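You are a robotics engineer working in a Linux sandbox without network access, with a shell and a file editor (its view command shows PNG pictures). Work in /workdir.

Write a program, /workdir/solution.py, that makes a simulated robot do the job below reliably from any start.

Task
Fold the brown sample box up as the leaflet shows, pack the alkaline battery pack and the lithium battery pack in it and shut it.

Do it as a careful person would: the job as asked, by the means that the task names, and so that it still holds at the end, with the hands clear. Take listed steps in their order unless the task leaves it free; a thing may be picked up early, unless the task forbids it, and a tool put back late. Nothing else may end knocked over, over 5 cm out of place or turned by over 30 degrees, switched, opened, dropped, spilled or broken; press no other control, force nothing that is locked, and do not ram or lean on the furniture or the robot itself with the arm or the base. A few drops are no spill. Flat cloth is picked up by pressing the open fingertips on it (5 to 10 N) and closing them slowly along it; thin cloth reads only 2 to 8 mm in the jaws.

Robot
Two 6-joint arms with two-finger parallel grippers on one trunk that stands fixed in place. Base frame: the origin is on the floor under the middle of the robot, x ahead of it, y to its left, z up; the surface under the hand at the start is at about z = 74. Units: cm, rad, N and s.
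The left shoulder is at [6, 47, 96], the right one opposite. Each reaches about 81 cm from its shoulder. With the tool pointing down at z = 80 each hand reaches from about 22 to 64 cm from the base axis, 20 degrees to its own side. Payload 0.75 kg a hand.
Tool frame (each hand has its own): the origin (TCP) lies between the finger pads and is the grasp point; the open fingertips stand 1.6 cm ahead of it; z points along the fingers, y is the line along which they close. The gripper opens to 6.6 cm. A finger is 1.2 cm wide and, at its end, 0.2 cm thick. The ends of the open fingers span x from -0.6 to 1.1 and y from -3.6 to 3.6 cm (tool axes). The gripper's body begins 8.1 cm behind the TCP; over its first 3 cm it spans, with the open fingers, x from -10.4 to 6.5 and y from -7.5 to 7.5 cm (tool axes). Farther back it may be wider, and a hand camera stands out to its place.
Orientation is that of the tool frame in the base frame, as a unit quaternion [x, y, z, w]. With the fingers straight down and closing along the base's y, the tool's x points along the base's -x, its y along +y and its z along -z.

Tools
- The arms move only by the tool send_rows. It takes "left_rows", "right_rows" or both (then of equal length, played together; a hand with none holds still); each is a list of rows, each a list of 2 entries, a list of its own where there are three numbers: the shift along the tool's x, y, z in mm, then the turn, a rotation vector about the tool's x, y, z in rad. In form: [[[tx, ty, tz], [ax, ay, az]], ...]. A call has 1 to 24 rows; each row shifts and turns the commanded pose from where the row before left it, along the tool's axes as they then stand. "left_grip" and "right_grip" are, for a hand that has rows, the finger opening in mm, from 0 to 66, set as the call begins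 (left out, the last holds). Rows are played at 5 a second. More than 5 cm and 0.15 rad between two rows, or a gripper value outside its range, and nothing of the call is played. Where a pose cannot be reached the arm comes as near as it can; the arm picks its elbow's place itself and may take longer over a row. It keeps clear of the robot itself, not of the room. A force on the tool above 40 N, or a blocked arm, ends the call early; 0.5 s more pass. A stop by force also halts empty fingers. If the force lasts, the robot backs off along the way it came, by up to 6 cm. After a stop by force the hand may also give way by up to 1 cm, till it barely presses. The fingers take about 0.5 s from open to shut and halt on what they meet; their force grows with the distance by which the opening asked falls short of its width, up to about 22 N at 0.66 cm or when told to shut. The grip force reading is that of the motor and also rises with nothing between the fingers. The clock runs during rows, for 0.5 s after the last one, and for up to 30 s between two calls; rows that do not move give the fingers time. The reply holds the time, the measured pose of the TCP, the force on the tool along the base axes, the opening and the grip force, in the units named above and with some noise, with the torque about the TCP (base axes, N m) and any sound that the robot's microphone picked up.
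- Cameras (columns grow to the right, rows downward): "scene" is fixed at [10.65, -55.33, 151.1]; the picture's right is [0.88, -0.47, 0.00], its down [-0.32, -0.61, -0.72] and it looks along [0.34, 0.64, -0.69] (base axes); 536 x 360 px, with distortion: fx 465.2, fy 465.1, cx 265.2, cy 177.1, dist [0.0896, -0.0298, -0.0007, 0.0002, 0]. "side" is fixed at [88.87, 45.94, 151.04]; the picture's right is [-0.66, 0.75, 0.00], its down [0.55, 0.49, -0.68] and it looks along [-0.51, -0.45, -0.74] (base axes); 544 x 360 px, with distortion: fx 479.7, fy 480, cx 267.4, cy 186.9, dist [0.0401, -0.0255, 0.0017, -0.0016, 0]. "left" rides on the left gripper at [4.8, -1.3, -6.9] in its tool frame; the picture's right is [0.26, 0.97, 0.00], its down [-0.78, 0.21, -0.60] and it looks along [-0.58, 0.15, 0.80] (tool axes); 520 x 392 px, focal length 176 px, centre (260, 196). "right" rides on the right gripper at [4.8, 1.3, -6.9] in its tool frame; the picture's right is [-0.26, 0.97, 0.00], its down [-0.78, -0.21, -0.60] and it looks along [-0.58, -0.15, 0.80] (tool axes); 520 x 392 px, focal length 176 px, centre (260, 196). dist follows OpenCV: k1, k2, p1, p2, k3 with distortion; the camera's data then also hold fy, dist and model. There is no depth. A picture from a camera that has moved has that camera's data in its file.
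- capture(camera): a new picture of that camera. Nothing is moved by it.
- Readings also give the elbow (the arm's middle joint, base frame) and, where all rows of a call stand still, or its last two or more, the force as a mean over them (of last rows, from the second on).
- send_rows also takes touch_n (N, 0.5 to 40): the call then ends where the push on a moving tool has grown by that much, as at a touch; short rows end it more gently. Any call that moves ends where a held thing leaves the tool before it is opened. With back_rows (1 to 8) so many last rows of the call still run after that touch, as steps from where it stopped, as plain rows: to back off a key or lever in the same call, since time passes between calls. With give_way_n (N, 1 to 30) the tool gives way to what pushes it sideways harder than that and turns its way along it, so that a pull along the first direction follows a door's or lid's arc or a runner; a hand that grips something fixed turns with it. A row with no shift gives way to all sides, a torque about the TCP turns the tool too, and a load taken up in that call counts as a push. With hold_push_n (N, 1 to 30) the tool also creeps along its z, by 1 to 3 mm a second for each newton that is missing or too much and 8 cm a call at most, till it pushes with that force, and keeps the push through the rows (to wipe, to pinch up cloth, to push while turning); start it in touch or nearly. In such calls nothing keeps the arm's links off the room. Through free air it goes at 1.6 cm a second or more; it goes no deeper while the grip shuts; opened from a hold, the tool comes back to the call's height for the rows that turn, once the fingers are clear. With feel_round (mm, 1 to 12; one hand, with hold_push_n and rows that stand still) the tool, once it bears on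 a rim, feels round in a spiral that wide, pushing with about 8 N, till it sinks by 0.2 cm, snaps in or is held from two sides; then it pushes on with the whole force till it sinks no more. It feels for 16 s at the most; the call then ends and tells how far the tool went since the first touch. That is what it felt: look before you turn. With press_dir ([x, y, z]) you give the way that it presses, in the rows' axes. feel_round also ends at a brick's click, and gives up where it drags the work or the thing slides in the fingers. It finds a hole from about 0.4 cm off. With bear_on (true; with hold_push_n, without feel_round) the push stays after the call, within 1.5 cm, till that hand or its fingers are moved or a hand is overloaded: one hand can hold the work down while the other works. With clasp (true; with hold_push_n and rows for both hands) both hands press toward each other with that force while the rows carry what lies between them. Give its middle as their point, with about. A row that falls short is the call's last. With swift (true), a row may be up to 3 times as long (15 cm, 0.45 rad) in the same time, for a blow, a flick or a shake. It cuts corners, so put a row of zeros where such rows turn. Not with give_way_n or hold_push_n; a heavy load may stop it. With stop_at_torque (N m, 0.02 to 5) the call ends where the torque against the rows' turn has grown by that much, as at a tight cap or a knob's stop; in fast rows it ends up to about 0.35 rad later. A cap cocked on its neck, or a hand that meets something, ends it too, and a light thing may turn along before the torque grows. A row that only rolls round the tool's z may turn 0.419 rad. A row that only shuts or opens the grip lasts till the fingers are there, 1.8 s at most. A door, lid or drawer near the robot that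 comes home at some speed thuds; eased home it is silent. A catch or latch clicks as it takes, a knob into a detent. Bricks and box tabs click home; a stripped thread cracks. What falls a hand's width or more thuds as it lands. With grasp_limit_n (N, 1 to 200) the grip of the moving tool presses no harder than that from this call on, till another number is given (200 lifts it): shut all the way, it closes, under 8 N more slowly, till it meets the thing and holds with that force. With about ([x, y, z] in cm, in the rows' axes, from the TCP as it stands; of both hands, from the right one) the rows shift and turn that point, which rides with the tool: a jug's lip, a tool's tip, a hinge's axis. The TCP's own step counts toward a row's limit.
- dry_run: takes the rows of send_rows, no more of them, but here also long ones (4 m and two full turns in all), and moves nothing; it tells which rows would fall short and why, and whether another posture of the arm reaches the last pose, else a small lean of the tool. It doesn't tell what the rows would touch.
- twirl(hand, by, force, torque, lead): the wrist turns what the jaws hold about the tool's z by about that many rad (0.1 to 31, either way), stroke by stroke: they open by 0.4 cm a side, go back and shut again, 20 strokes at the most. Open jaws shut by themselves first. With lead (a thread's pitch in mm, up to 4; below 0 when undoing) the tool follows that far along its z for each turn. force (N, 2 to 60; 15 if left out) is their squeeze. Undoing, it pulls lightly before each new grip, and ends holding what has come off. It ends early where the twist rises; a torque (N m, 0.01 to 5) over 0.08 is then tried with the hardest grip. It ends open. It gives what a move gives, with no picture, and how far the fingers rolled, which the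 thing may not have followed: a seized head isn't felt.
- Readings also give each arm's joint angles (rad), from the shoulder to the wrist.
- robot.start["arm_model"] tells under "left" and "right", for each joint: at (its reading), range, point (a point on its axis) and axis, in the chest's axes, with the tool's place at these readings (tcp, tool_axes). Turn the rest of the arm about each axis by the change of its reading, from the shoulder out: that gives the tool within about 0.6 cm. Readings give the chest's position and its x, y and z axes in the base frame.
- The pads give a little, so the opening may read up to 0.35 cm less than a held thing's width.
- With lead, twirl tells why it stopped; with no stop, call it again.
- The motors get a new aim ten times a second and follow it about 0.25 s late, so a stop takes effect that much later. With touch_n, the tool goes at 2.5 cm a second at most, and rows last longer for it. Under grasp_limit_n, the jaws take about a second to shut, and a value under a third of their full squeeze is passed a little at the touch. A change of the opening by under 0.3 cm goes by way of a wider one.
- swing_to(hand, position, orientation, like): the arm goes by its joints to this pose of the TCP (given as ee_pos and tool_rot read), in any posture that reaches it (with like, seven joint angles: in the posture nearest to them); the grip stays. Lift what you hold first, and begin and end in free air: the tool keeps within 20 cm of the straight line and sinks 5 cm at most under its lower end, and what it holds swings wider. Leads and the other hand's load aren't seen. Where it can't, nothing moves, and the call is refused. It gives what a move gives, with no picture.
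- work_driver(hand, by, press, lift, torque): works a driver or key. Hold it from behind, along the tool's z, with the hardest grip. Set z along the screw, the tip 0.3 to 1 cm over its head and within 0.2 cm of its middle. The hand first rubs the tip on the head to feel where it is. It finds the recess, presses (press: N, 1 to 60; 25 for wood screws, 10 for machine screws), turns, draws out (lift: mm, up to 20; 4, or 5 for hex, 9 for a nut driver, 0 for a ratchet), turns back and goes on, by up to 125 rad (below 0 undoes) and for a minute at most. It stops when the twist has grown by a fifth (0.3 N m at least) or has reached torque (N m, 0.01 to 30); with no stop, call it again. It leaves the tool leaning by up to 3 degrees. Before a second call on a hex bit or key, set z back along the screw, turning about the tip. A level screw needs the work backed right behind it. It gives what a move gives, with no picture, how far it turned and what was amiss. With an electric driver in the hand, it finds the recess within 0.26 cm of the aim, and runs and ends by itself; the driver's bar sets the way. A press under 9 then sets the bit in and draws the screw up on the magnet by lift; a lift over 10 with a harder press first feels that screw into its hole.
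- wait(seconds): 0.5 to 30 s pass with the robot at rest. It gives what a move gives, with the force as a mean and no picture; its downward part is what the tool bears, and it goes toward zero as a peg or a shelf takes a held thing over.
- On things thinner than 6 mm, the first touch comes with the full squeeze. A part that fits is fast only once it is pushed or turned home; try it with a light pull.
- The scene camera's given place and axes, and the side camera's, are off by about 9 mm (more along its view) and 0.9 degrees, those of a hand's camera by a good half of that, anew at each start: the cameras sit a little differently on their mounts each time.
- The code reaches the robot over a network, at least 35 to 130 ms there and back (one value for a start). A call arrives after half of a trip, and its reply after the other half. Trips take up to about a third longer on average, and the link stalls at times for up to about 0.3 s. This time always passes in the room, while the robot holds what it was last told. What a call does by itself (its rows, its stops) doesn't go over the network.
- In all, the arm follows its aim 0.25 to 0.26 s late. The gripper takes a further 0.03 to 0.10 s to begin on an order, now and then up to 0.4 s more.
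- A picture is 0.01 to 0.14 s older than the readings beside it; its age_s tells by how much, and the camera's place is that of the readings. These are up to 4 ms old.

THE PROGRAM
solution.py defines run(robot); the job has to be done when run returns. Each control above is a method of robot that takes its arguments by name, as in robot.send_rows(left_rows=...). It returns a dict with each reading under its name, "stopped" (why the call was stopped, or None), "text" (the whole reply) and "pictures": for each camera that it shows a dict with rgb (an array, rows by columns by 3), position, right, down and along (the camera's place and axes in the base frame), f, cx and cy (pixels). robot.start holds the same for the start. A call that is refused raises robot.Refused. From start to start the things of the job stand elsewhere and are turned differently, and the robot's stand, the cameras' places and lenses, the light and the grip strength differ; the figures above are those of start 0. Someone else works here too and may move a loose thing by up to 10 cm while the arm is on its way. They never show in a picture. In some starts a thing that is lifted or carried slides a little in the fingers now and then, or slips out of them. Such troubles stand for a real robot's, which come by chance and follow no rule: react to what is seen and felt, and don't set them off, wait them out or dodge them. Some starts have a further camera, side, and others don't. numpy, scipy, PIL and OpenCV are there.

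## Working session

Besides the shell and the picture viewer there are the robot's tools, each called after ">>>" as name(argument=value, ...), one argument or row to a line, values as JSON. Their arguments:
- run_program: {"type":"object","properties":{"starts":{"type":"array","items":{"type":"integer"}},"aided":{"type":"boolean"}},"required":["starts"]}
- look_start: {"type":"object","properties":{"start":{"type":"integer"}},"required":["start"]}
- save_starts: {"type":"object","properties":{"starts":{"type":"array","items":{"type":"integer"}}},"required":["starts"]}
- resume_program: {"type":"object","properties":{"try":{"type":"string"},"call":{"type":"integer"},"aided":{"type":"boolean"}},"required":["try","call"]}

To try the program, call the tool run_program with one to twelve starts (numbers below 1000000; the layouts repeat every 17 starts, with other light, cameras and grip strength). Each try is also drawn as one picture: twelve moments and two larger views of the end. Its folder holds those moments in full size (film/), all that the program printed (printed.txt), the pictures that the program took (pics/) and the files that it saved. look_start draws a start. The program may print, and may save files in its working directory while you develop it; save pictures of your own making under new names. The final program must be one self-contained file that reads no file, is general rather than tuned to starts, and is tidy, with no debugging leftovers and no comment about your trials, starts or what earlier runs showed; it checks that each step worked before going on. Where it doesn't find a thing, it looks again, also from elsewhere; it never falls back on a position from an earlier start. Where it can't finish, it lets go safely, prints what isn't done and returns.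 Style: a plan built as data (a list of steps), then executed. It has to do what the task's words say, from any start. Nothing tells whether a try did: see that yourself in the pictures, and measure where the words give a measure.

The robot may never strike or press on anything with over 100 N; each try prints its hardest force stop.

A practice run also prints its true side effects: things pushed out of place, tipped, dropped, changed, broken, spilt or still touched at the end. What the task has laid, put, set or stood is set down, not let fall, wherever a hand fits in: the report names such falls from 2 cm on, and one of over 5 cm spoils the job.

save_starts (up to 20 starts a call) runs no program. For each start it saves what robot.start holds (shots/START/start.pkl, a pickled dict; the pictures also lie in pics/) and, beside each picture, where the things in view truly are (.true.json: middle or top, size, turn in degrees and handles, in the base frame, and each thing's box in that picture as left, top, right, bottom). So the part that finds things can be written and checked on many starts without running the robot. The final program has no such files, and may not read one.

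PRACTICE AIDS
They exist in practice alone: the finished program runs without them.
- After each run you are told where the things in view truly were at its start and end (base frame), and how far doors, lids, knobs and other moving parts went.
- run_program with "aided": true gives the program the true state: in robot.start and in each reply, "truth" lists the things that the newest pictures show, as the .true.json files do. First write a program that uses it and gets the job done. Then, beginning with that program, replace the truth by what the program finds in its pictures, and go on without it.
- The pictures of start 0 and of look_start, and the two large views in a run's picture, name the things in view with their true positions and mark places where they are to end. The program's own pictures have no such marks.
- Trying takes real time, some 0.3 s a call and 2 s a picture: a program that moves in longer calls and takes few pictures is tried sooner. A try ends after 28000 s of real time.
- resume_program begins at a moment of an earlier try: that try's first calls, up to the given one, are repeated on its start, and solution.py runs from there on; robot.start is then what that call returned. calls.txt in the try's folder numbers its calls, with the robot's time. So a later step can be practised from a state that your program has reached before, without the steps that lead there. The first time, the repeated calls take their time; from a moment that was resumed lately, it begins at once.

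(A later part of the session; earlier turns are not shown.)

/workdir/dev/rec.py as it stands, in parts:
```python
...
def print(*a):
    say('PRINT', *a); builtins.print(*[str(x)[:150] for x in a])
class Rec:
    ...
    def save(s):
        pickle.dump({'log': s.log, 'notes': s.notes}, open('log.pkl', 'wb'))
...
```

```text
truly, at the end (base frame, cm): brown sample box middle [39.0, 0.8, 74.1], turned -178.0 degrees; alkaline battery pack middle [35.8, -0.2, 75.2], turned 93.0 degrees; brown sample box inside top [39.0, 0.7, 74.3], turned -178.0 degrees; lithium battery pack middle [42.2, 0.2, 75.2], turned -86.0 degrees; brown sample box wall top middle [38.6, 8.2, 77.8], turned to 90.4 degrees (shut 90.0, open 0.0); brown sample box back wall middle [39.3, -6.9, 76.0], turned to 87.0 degrees (shut 90.0, open 0.0); brown sample box front wall middle [38.6, 8.5, 76.0], turned to 89.2 degrees (shut 90.0, open 0.0); brown sample box inner wall middle [38.7, 7.8, 76.0], turned to 90.0 degrees (shut 90.0, open 0.0); brown sample box left back ear middle [45.3, -6.3, 76.0], turned to 89.2 degrees (shut 90.0, open 0.0); brown sample box lid flap middle [38.7, 7.4, 75.8], turned to 82.2 degrees (shut 90.0, open 0.0); brown sample box right back ear middle [33.2, -6.8, 76.0], turned to 89.2 degrees (shut 90.0, open 0.0); brown sample box right front ear middle [32.8, 7.9, 76.0], turned to 89.5 degrees (shut 90.0, open 0.0); brown sample box left front ear middle [44.5, 8.4, 76.0], turned to 89.5 degrees (shut 90.0, open 0.0); brown sample box lid middle [39.0, 0.1, 77.5], turned to 95.3 degrees (shut 90.0, open 0.0); brown sample box right side middle [30.8, 0.5, 76.0], turned to 89.4 degrees (shut 90.0, open 0.0); brown sample box right lid wing middle [31.2, 0.0, 76.2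], turned to 87.3 degrees (shut 90.0, open 0.0)
truly, parts that move: brown sample box back wall turns from 90 (shut) to 0 (open) degrees: -0 at the start, -0.1 to 90.7 on the way, 87 at the end; brown sample box right back ear turns from 90 (shut) to 0 (open) degrees: 0 at the start, -43.2 to 151.2 on the way, 89.2 at the end; brown sample box lid turns from 90 (shut) to 0 (open) degrees: -0 at the start, -12.6 to 95.3 on the way, 95.3 at the end; brown sample box right lid wing turns from 90 (shut) to 0 (open) degrees: 0 at the start, 0 to 148.2 on the way, 87.3 at the end; brown sample box right side turns from 90 (shut) to 0 (open) degrees: 0 at the start, 0 to 150.1 on the way, 89.4 at the end; brown sample box left back ear turns from 90 (shut) to 0 (open) degrees: 0 at the start, -21.5 to 154.3 on the way, 89.2 at the end; brown sample box left lid wing turns from 90 (shut) to 0 (open) degrees: 0 at the start, 0 to 150.1 on the way, 88.6 at the end; brown sample box inner wall turns from 90 (shut) to 0 (open) degrees: 0 at the start, 0 to 107.2 on the way, 90 at the end
The box is folded, packed and shut.

start 175: the program ran to its end; ended at 1169 s after 572 calls; force stops 0; side effects: none; picture: runs/079_start175/film.png
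truly, at the start (base frame, cm): brown sample box middle [33.8, -14.9, 74.1], turned 1.0 degrees; alkaline battery pack middle [31.4, 23.9, 74.9], turned -98.0 degrees; brown sample box inside top [33.8, -14.7, 74.3], turned 1.0 degrees; lithium battery pack middle [45.2, 20.2, 74.9], turned -84.0 degrees; brown sample box front wall middle [33.9, -24.4, 74.1], turned to -0.0 degrees (shut 90.0, open 0.0); brown sample box right side middle [43.8, -14.8, 74.1], turned to 0.0 degrees (shut 90.0, open 0.0); brown sample box right front ear middle [43.9, -24.4, 74.1], turned to 0.0 degrees (shut 90.0, open 0.0); brown sample box wall top middle [33.9, -26.6, 74.1], turned to 0.0 degrees (shut 90.0, open 0.0); brown sample box inner wall middle [33.9, -28.8, 74.1], turned to 0.0 degrees (shut 90.0, open 0.0); brown sample box back wall middle [33.6, -5.4, 74.1], turned to -0.0 degrees (shut 90.0, open 0.0); brown sample box left side middle [23.7, -15.0, 74.1], turned to 0.0 degrees (shut 90.0, open 0.0); brown sample box right back ear middle [43.6, -5.3, 74.1], turned to 0.0 degrees (shut 90.0, open 0.0); brown sample box left front ear middle [23.9, -24.6, 74.1], turned to 0.0 degrees (shut 90.0, open 0.0); brown sample box lid flap middle [33.4, 12.2, 74.1], turned to 0.0 degrees (shut 90.0, open 0.0); brown sample box left back ear middle [23.7, -5.6, 74.1], turned to 0.0 degrees (shut 90.0, open 0.0); brown sample box lid middle [33.5, 3.6, 74.1], turned to -0.0 degrees (shut 90.0, open 0.0)
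truly, at the end (base frame, cm): brown sample box middle [38.0, -1.7, 74.1], turned 1.0 degrees; alkaline battery pack middle [35.0, -1.7, 75.2], turned -89.0 degrees; brown sample box inside top [38.0, -1.6, 74.3], turned 1.0 degrees; lithium battery pack middle [41.4, -1.5, 75.2], turned 92.0 degrees; brown sample box wall top middle [38.2, -9.1, 77.9], turned to 89.2 degrees (shut 90.0, open 0.0); brown sample box front wall middle [38.2, -9.4, 76.0], turned to 89.2 degrees (shut 90.0, open 0.0); brown sample box back wall middle [37.8, 5.9, 76.0], turned to 89.1 degrees (shut 90.0, open 0.0); brown sample box inner wall middle [38.2, -8.7, 76.0], turned to 89.7 degrees (shut 90.0, open 0.0); brown sample box lid flap middle [38.2, -8.3, 75.7], turned to 86.5 degrees (shut 90.0, open 0.0); brown sample box left back ear middle [31.8, 5.4, 76.0], turned to 89.4 degrees (shut 90.0, open 0.0); brown sample box right back ear middle [43.8, 5.7, 76.0], turned to 89.4 degrees (shut 90.0, open 0.0); brown sample box lid middle [38.0, -1.2, 77.5], turned to 93.6 degrees (shut 90.0, open 0.0); brown sample box left side middle [29.8, -2.0, 76.0], turned to 89.3 degrees (shut 90.0, open 0.0); brown sample box right side middle [46.2, -1.5, 76.0], turned to 89.3 degrees (shut 90.0, open 0.0); brown sample box left lid wing middle [30.2, -1.6, 76.1], turned to 87.0 degrees (shut 90.0, open 0.0); brown sample box right lid wing middle [45.7, -1.2, 76.1], turned to 87.0 degrees (shut 90.0, open 0.0)
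truly, parts that move: brown sample box front wall turns from 90 (shut) to 0 (open) degrees: -0 at the start, -0.1 to 90.9 on the way, 89.2 at the end; brown sample box right side turns from 90 (shut) to 0 (open) degrees: 0 at the start, -0.6 to 158.2 on the way, 89.3 at the end; brown sample box right front ear turns from 90 (shut) to 0 (open) degrees: 0 at the start, -70.4 to 164.2 on the way, 89.4 at the end; brown sample box wall top turns from 90 (shut) to 0 (open) degrees: 0 at the start, 0 to 98.5 on the way, 89.2 at the end; brown sample box inner wall turns from 90 (shut) to 0 (open) degrees: 0 at the start, 0 to 110.1 on the way, 89.7 at the end; brown sample box back wall turns from 90 (shut) to 0 (open) degrees: -0 at the start, -0.2 to 90.7 on the way, 89.1 at the end; brown sample box left side turns from 90 (shut) to 0 (open) degrees: 0 at the start, 0 to 150.4 on the way, 89.3 at the end; brown sample box right back ear turns from 90 (shut) to 0 (open) degrees: 0 at the start, -70.4 to 158.1 on the way, 89.4 at the end
The box is folded, packed and shut.
```

View /workdir/runs/079_start154/film.png

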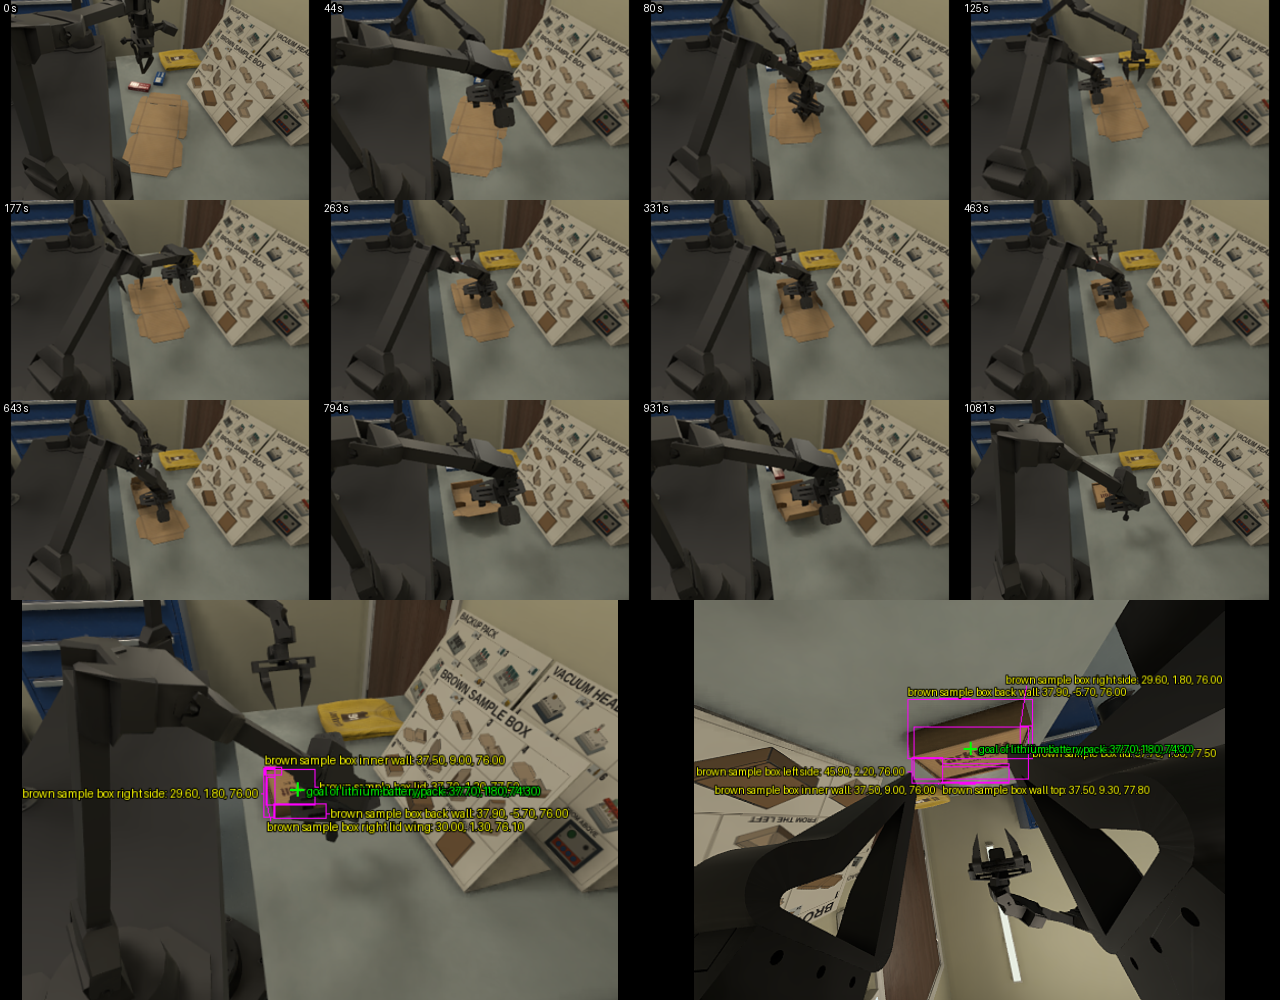

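View /workdir/runs/079_start144/film.png

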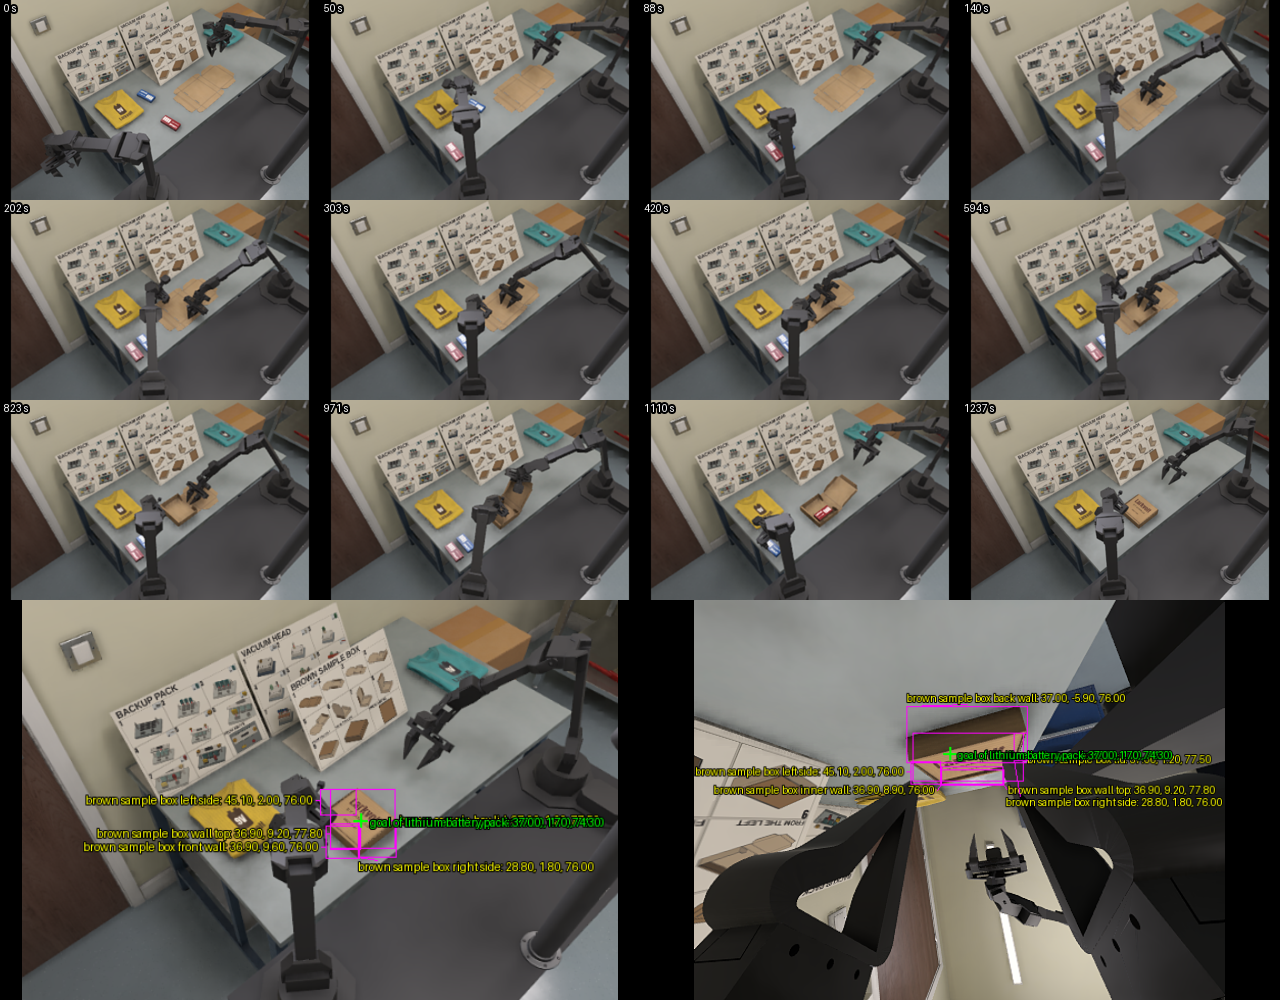

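View /workdir/runs/079_start150/film.png

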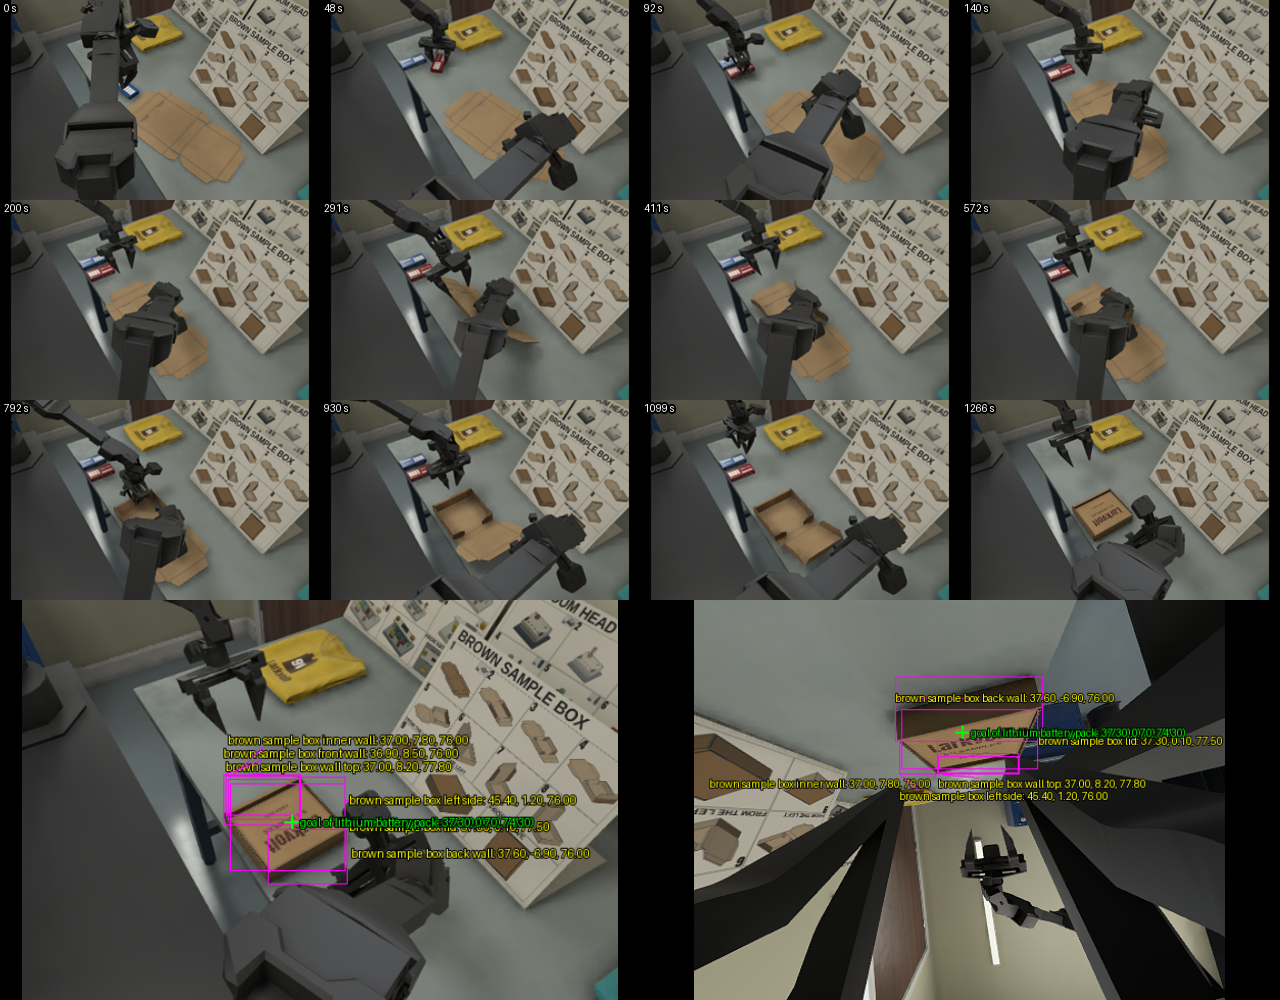

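```bash
cd /workdir && cmp solution.py dev/old/v12/solution.txt && echo same; grep -nE "open\(|imread|imwrite|pickle|np\.load|np\.save|truth|\.save\(|^import|^from" solution.py; echo ---; grep -niE "#.*(start [0-9]|trial|earlier run|debug|todo)" solution.py; echo ---; for s in 154 144 150; do echo == $s; cat runs/079_start$s/printed.txt | tail -8; ls runs/079_start$s/film; done
```

```text
same
6:import re
8:import cv2
9:import numpy as np
10:from scipy.ndimage import gaussian_filter, map_coordinates
11:from scipy.optimize import least_squares
12:from scipy.spatial.transform import Rotation
---
---
== 154
The box is folded, packed and shut.
00_0s.png
01_44s.png
02_80s.png
03_125s.png
04_177s.png
05_263s.png
06_331s.png
07_463s.png
08_643s.png
09_794s.png
10_931s.png
11_1081s.png
== 144
pack the alkaline battery pack: a move was stopped: stopped in row 2 (left hand): the held thing left the tool; the commanded pose is now the measured one
The box is folded, packed and shut.
00_0s.png
01_50s.png
02_88s.png
03_140s.png
04_202s.png
05_303s.png
06_420s.png
07_594s.png
08_823s.png
09_971s.png
10_1110s.png
11_1237s.png
== 150
move the packs out of the way: the red pack has slipped out
The box is folded, packed and shut.
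00_0s.png
01_48s.png
02_92s.png
03_140s.png
04_200s.png
05_291s.png
06_411s.png
07_572s.png
08_792s.png
09_930s.png
10_1099s.png
11_1266s.png
```

```bash
cd /workdir && python - <<'E'
import glob
from PIL import Image, ImageDraw
fs=sorted(glob.glob('runs/079_start154/pics/*.png'))
fs=fs[-20:]
W,H=390,294
m=Image.new('RGB',(W*5,H*4))
for i,f in enumerate(fs):
    im=Image.open(f).convert('RGB').resize((W,H))
    ImageDraw.Draw(im).text((4,4),f.split('/')[-1],fill=(255,255,0))
    m.paste(im,((i%5)*W,(i//5)*H))
m.save('dev/check154.png'); print(len(fs),fs[0],fs[-1])
E
```

```text
20 runs/079_start154/pics/507_left.png runs/079_start154/pics/590_right.png
```

View /workdir/dev/check154.png

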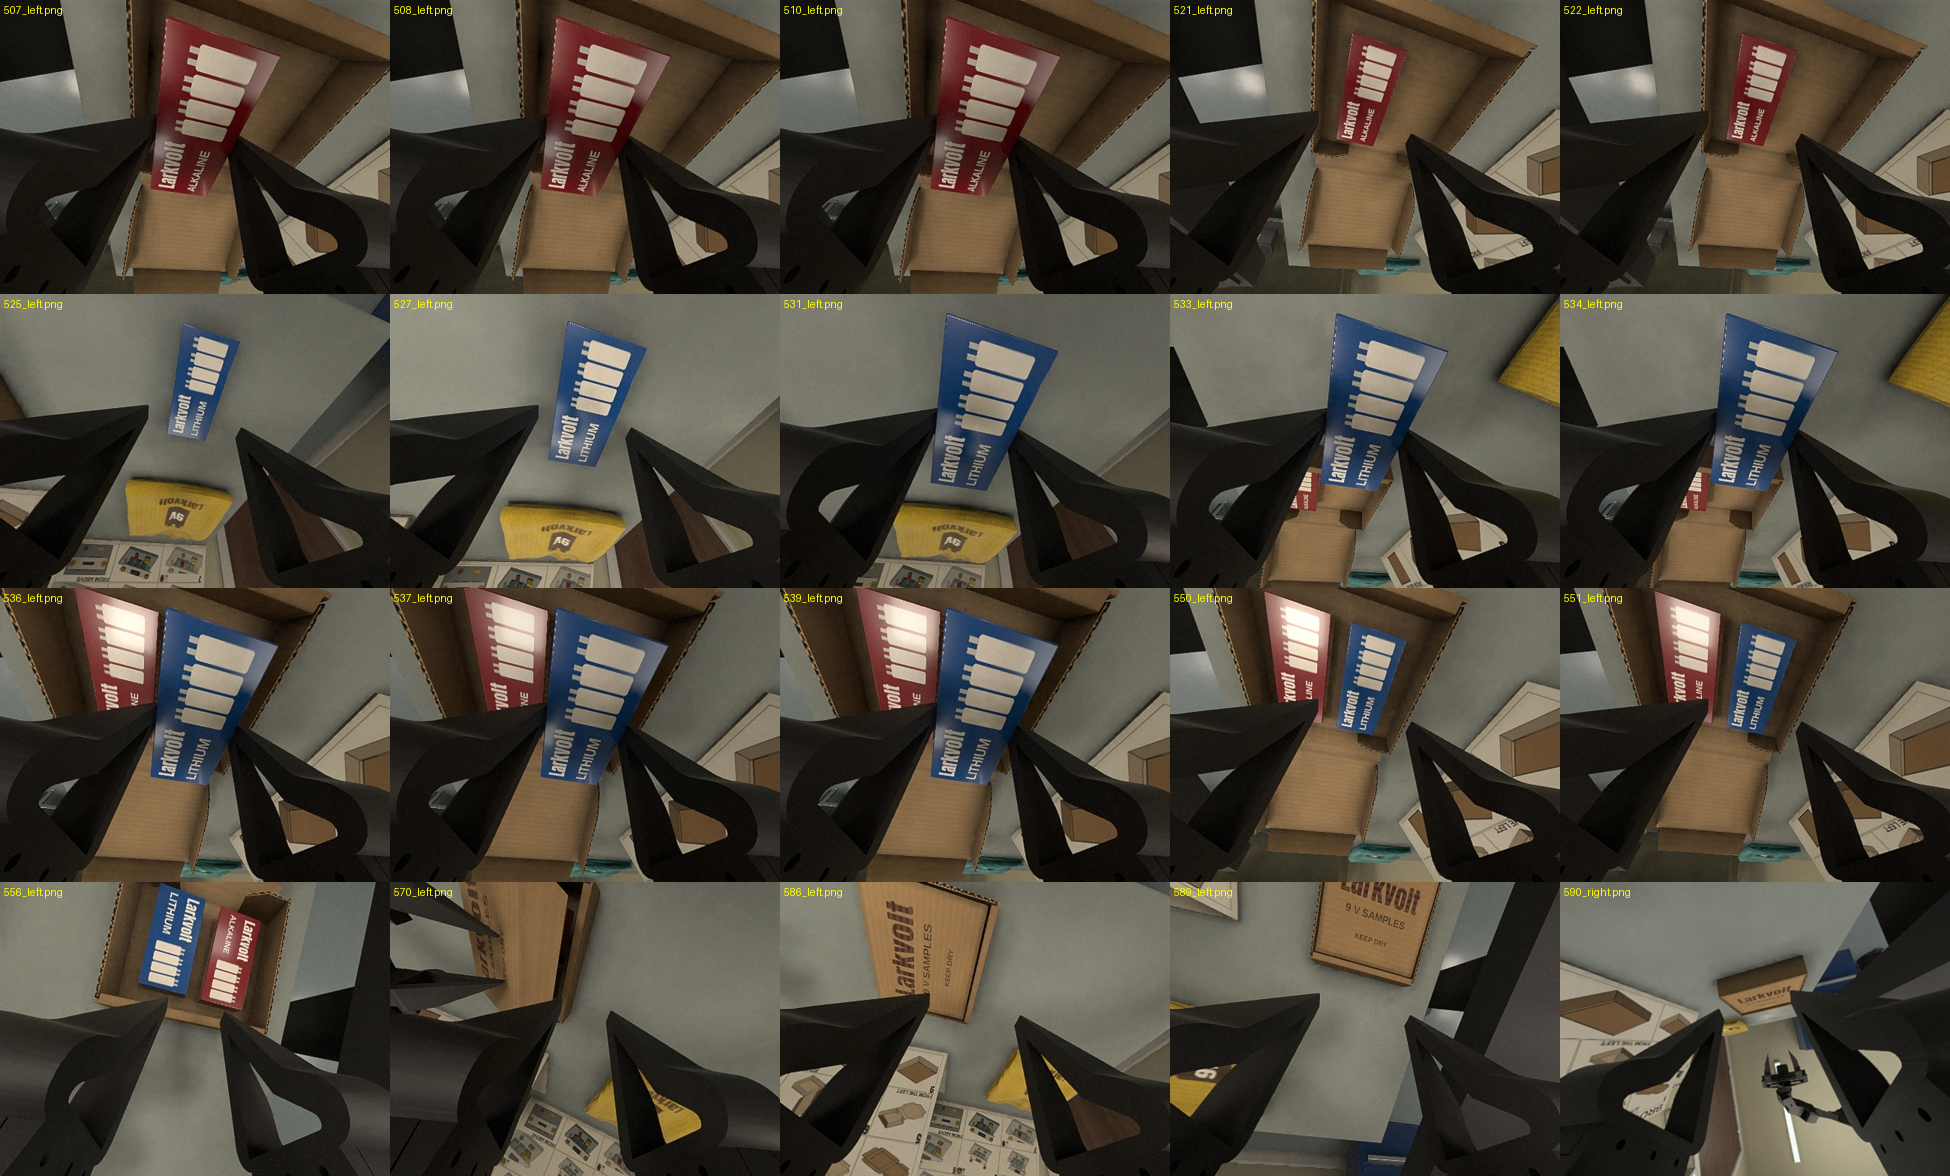

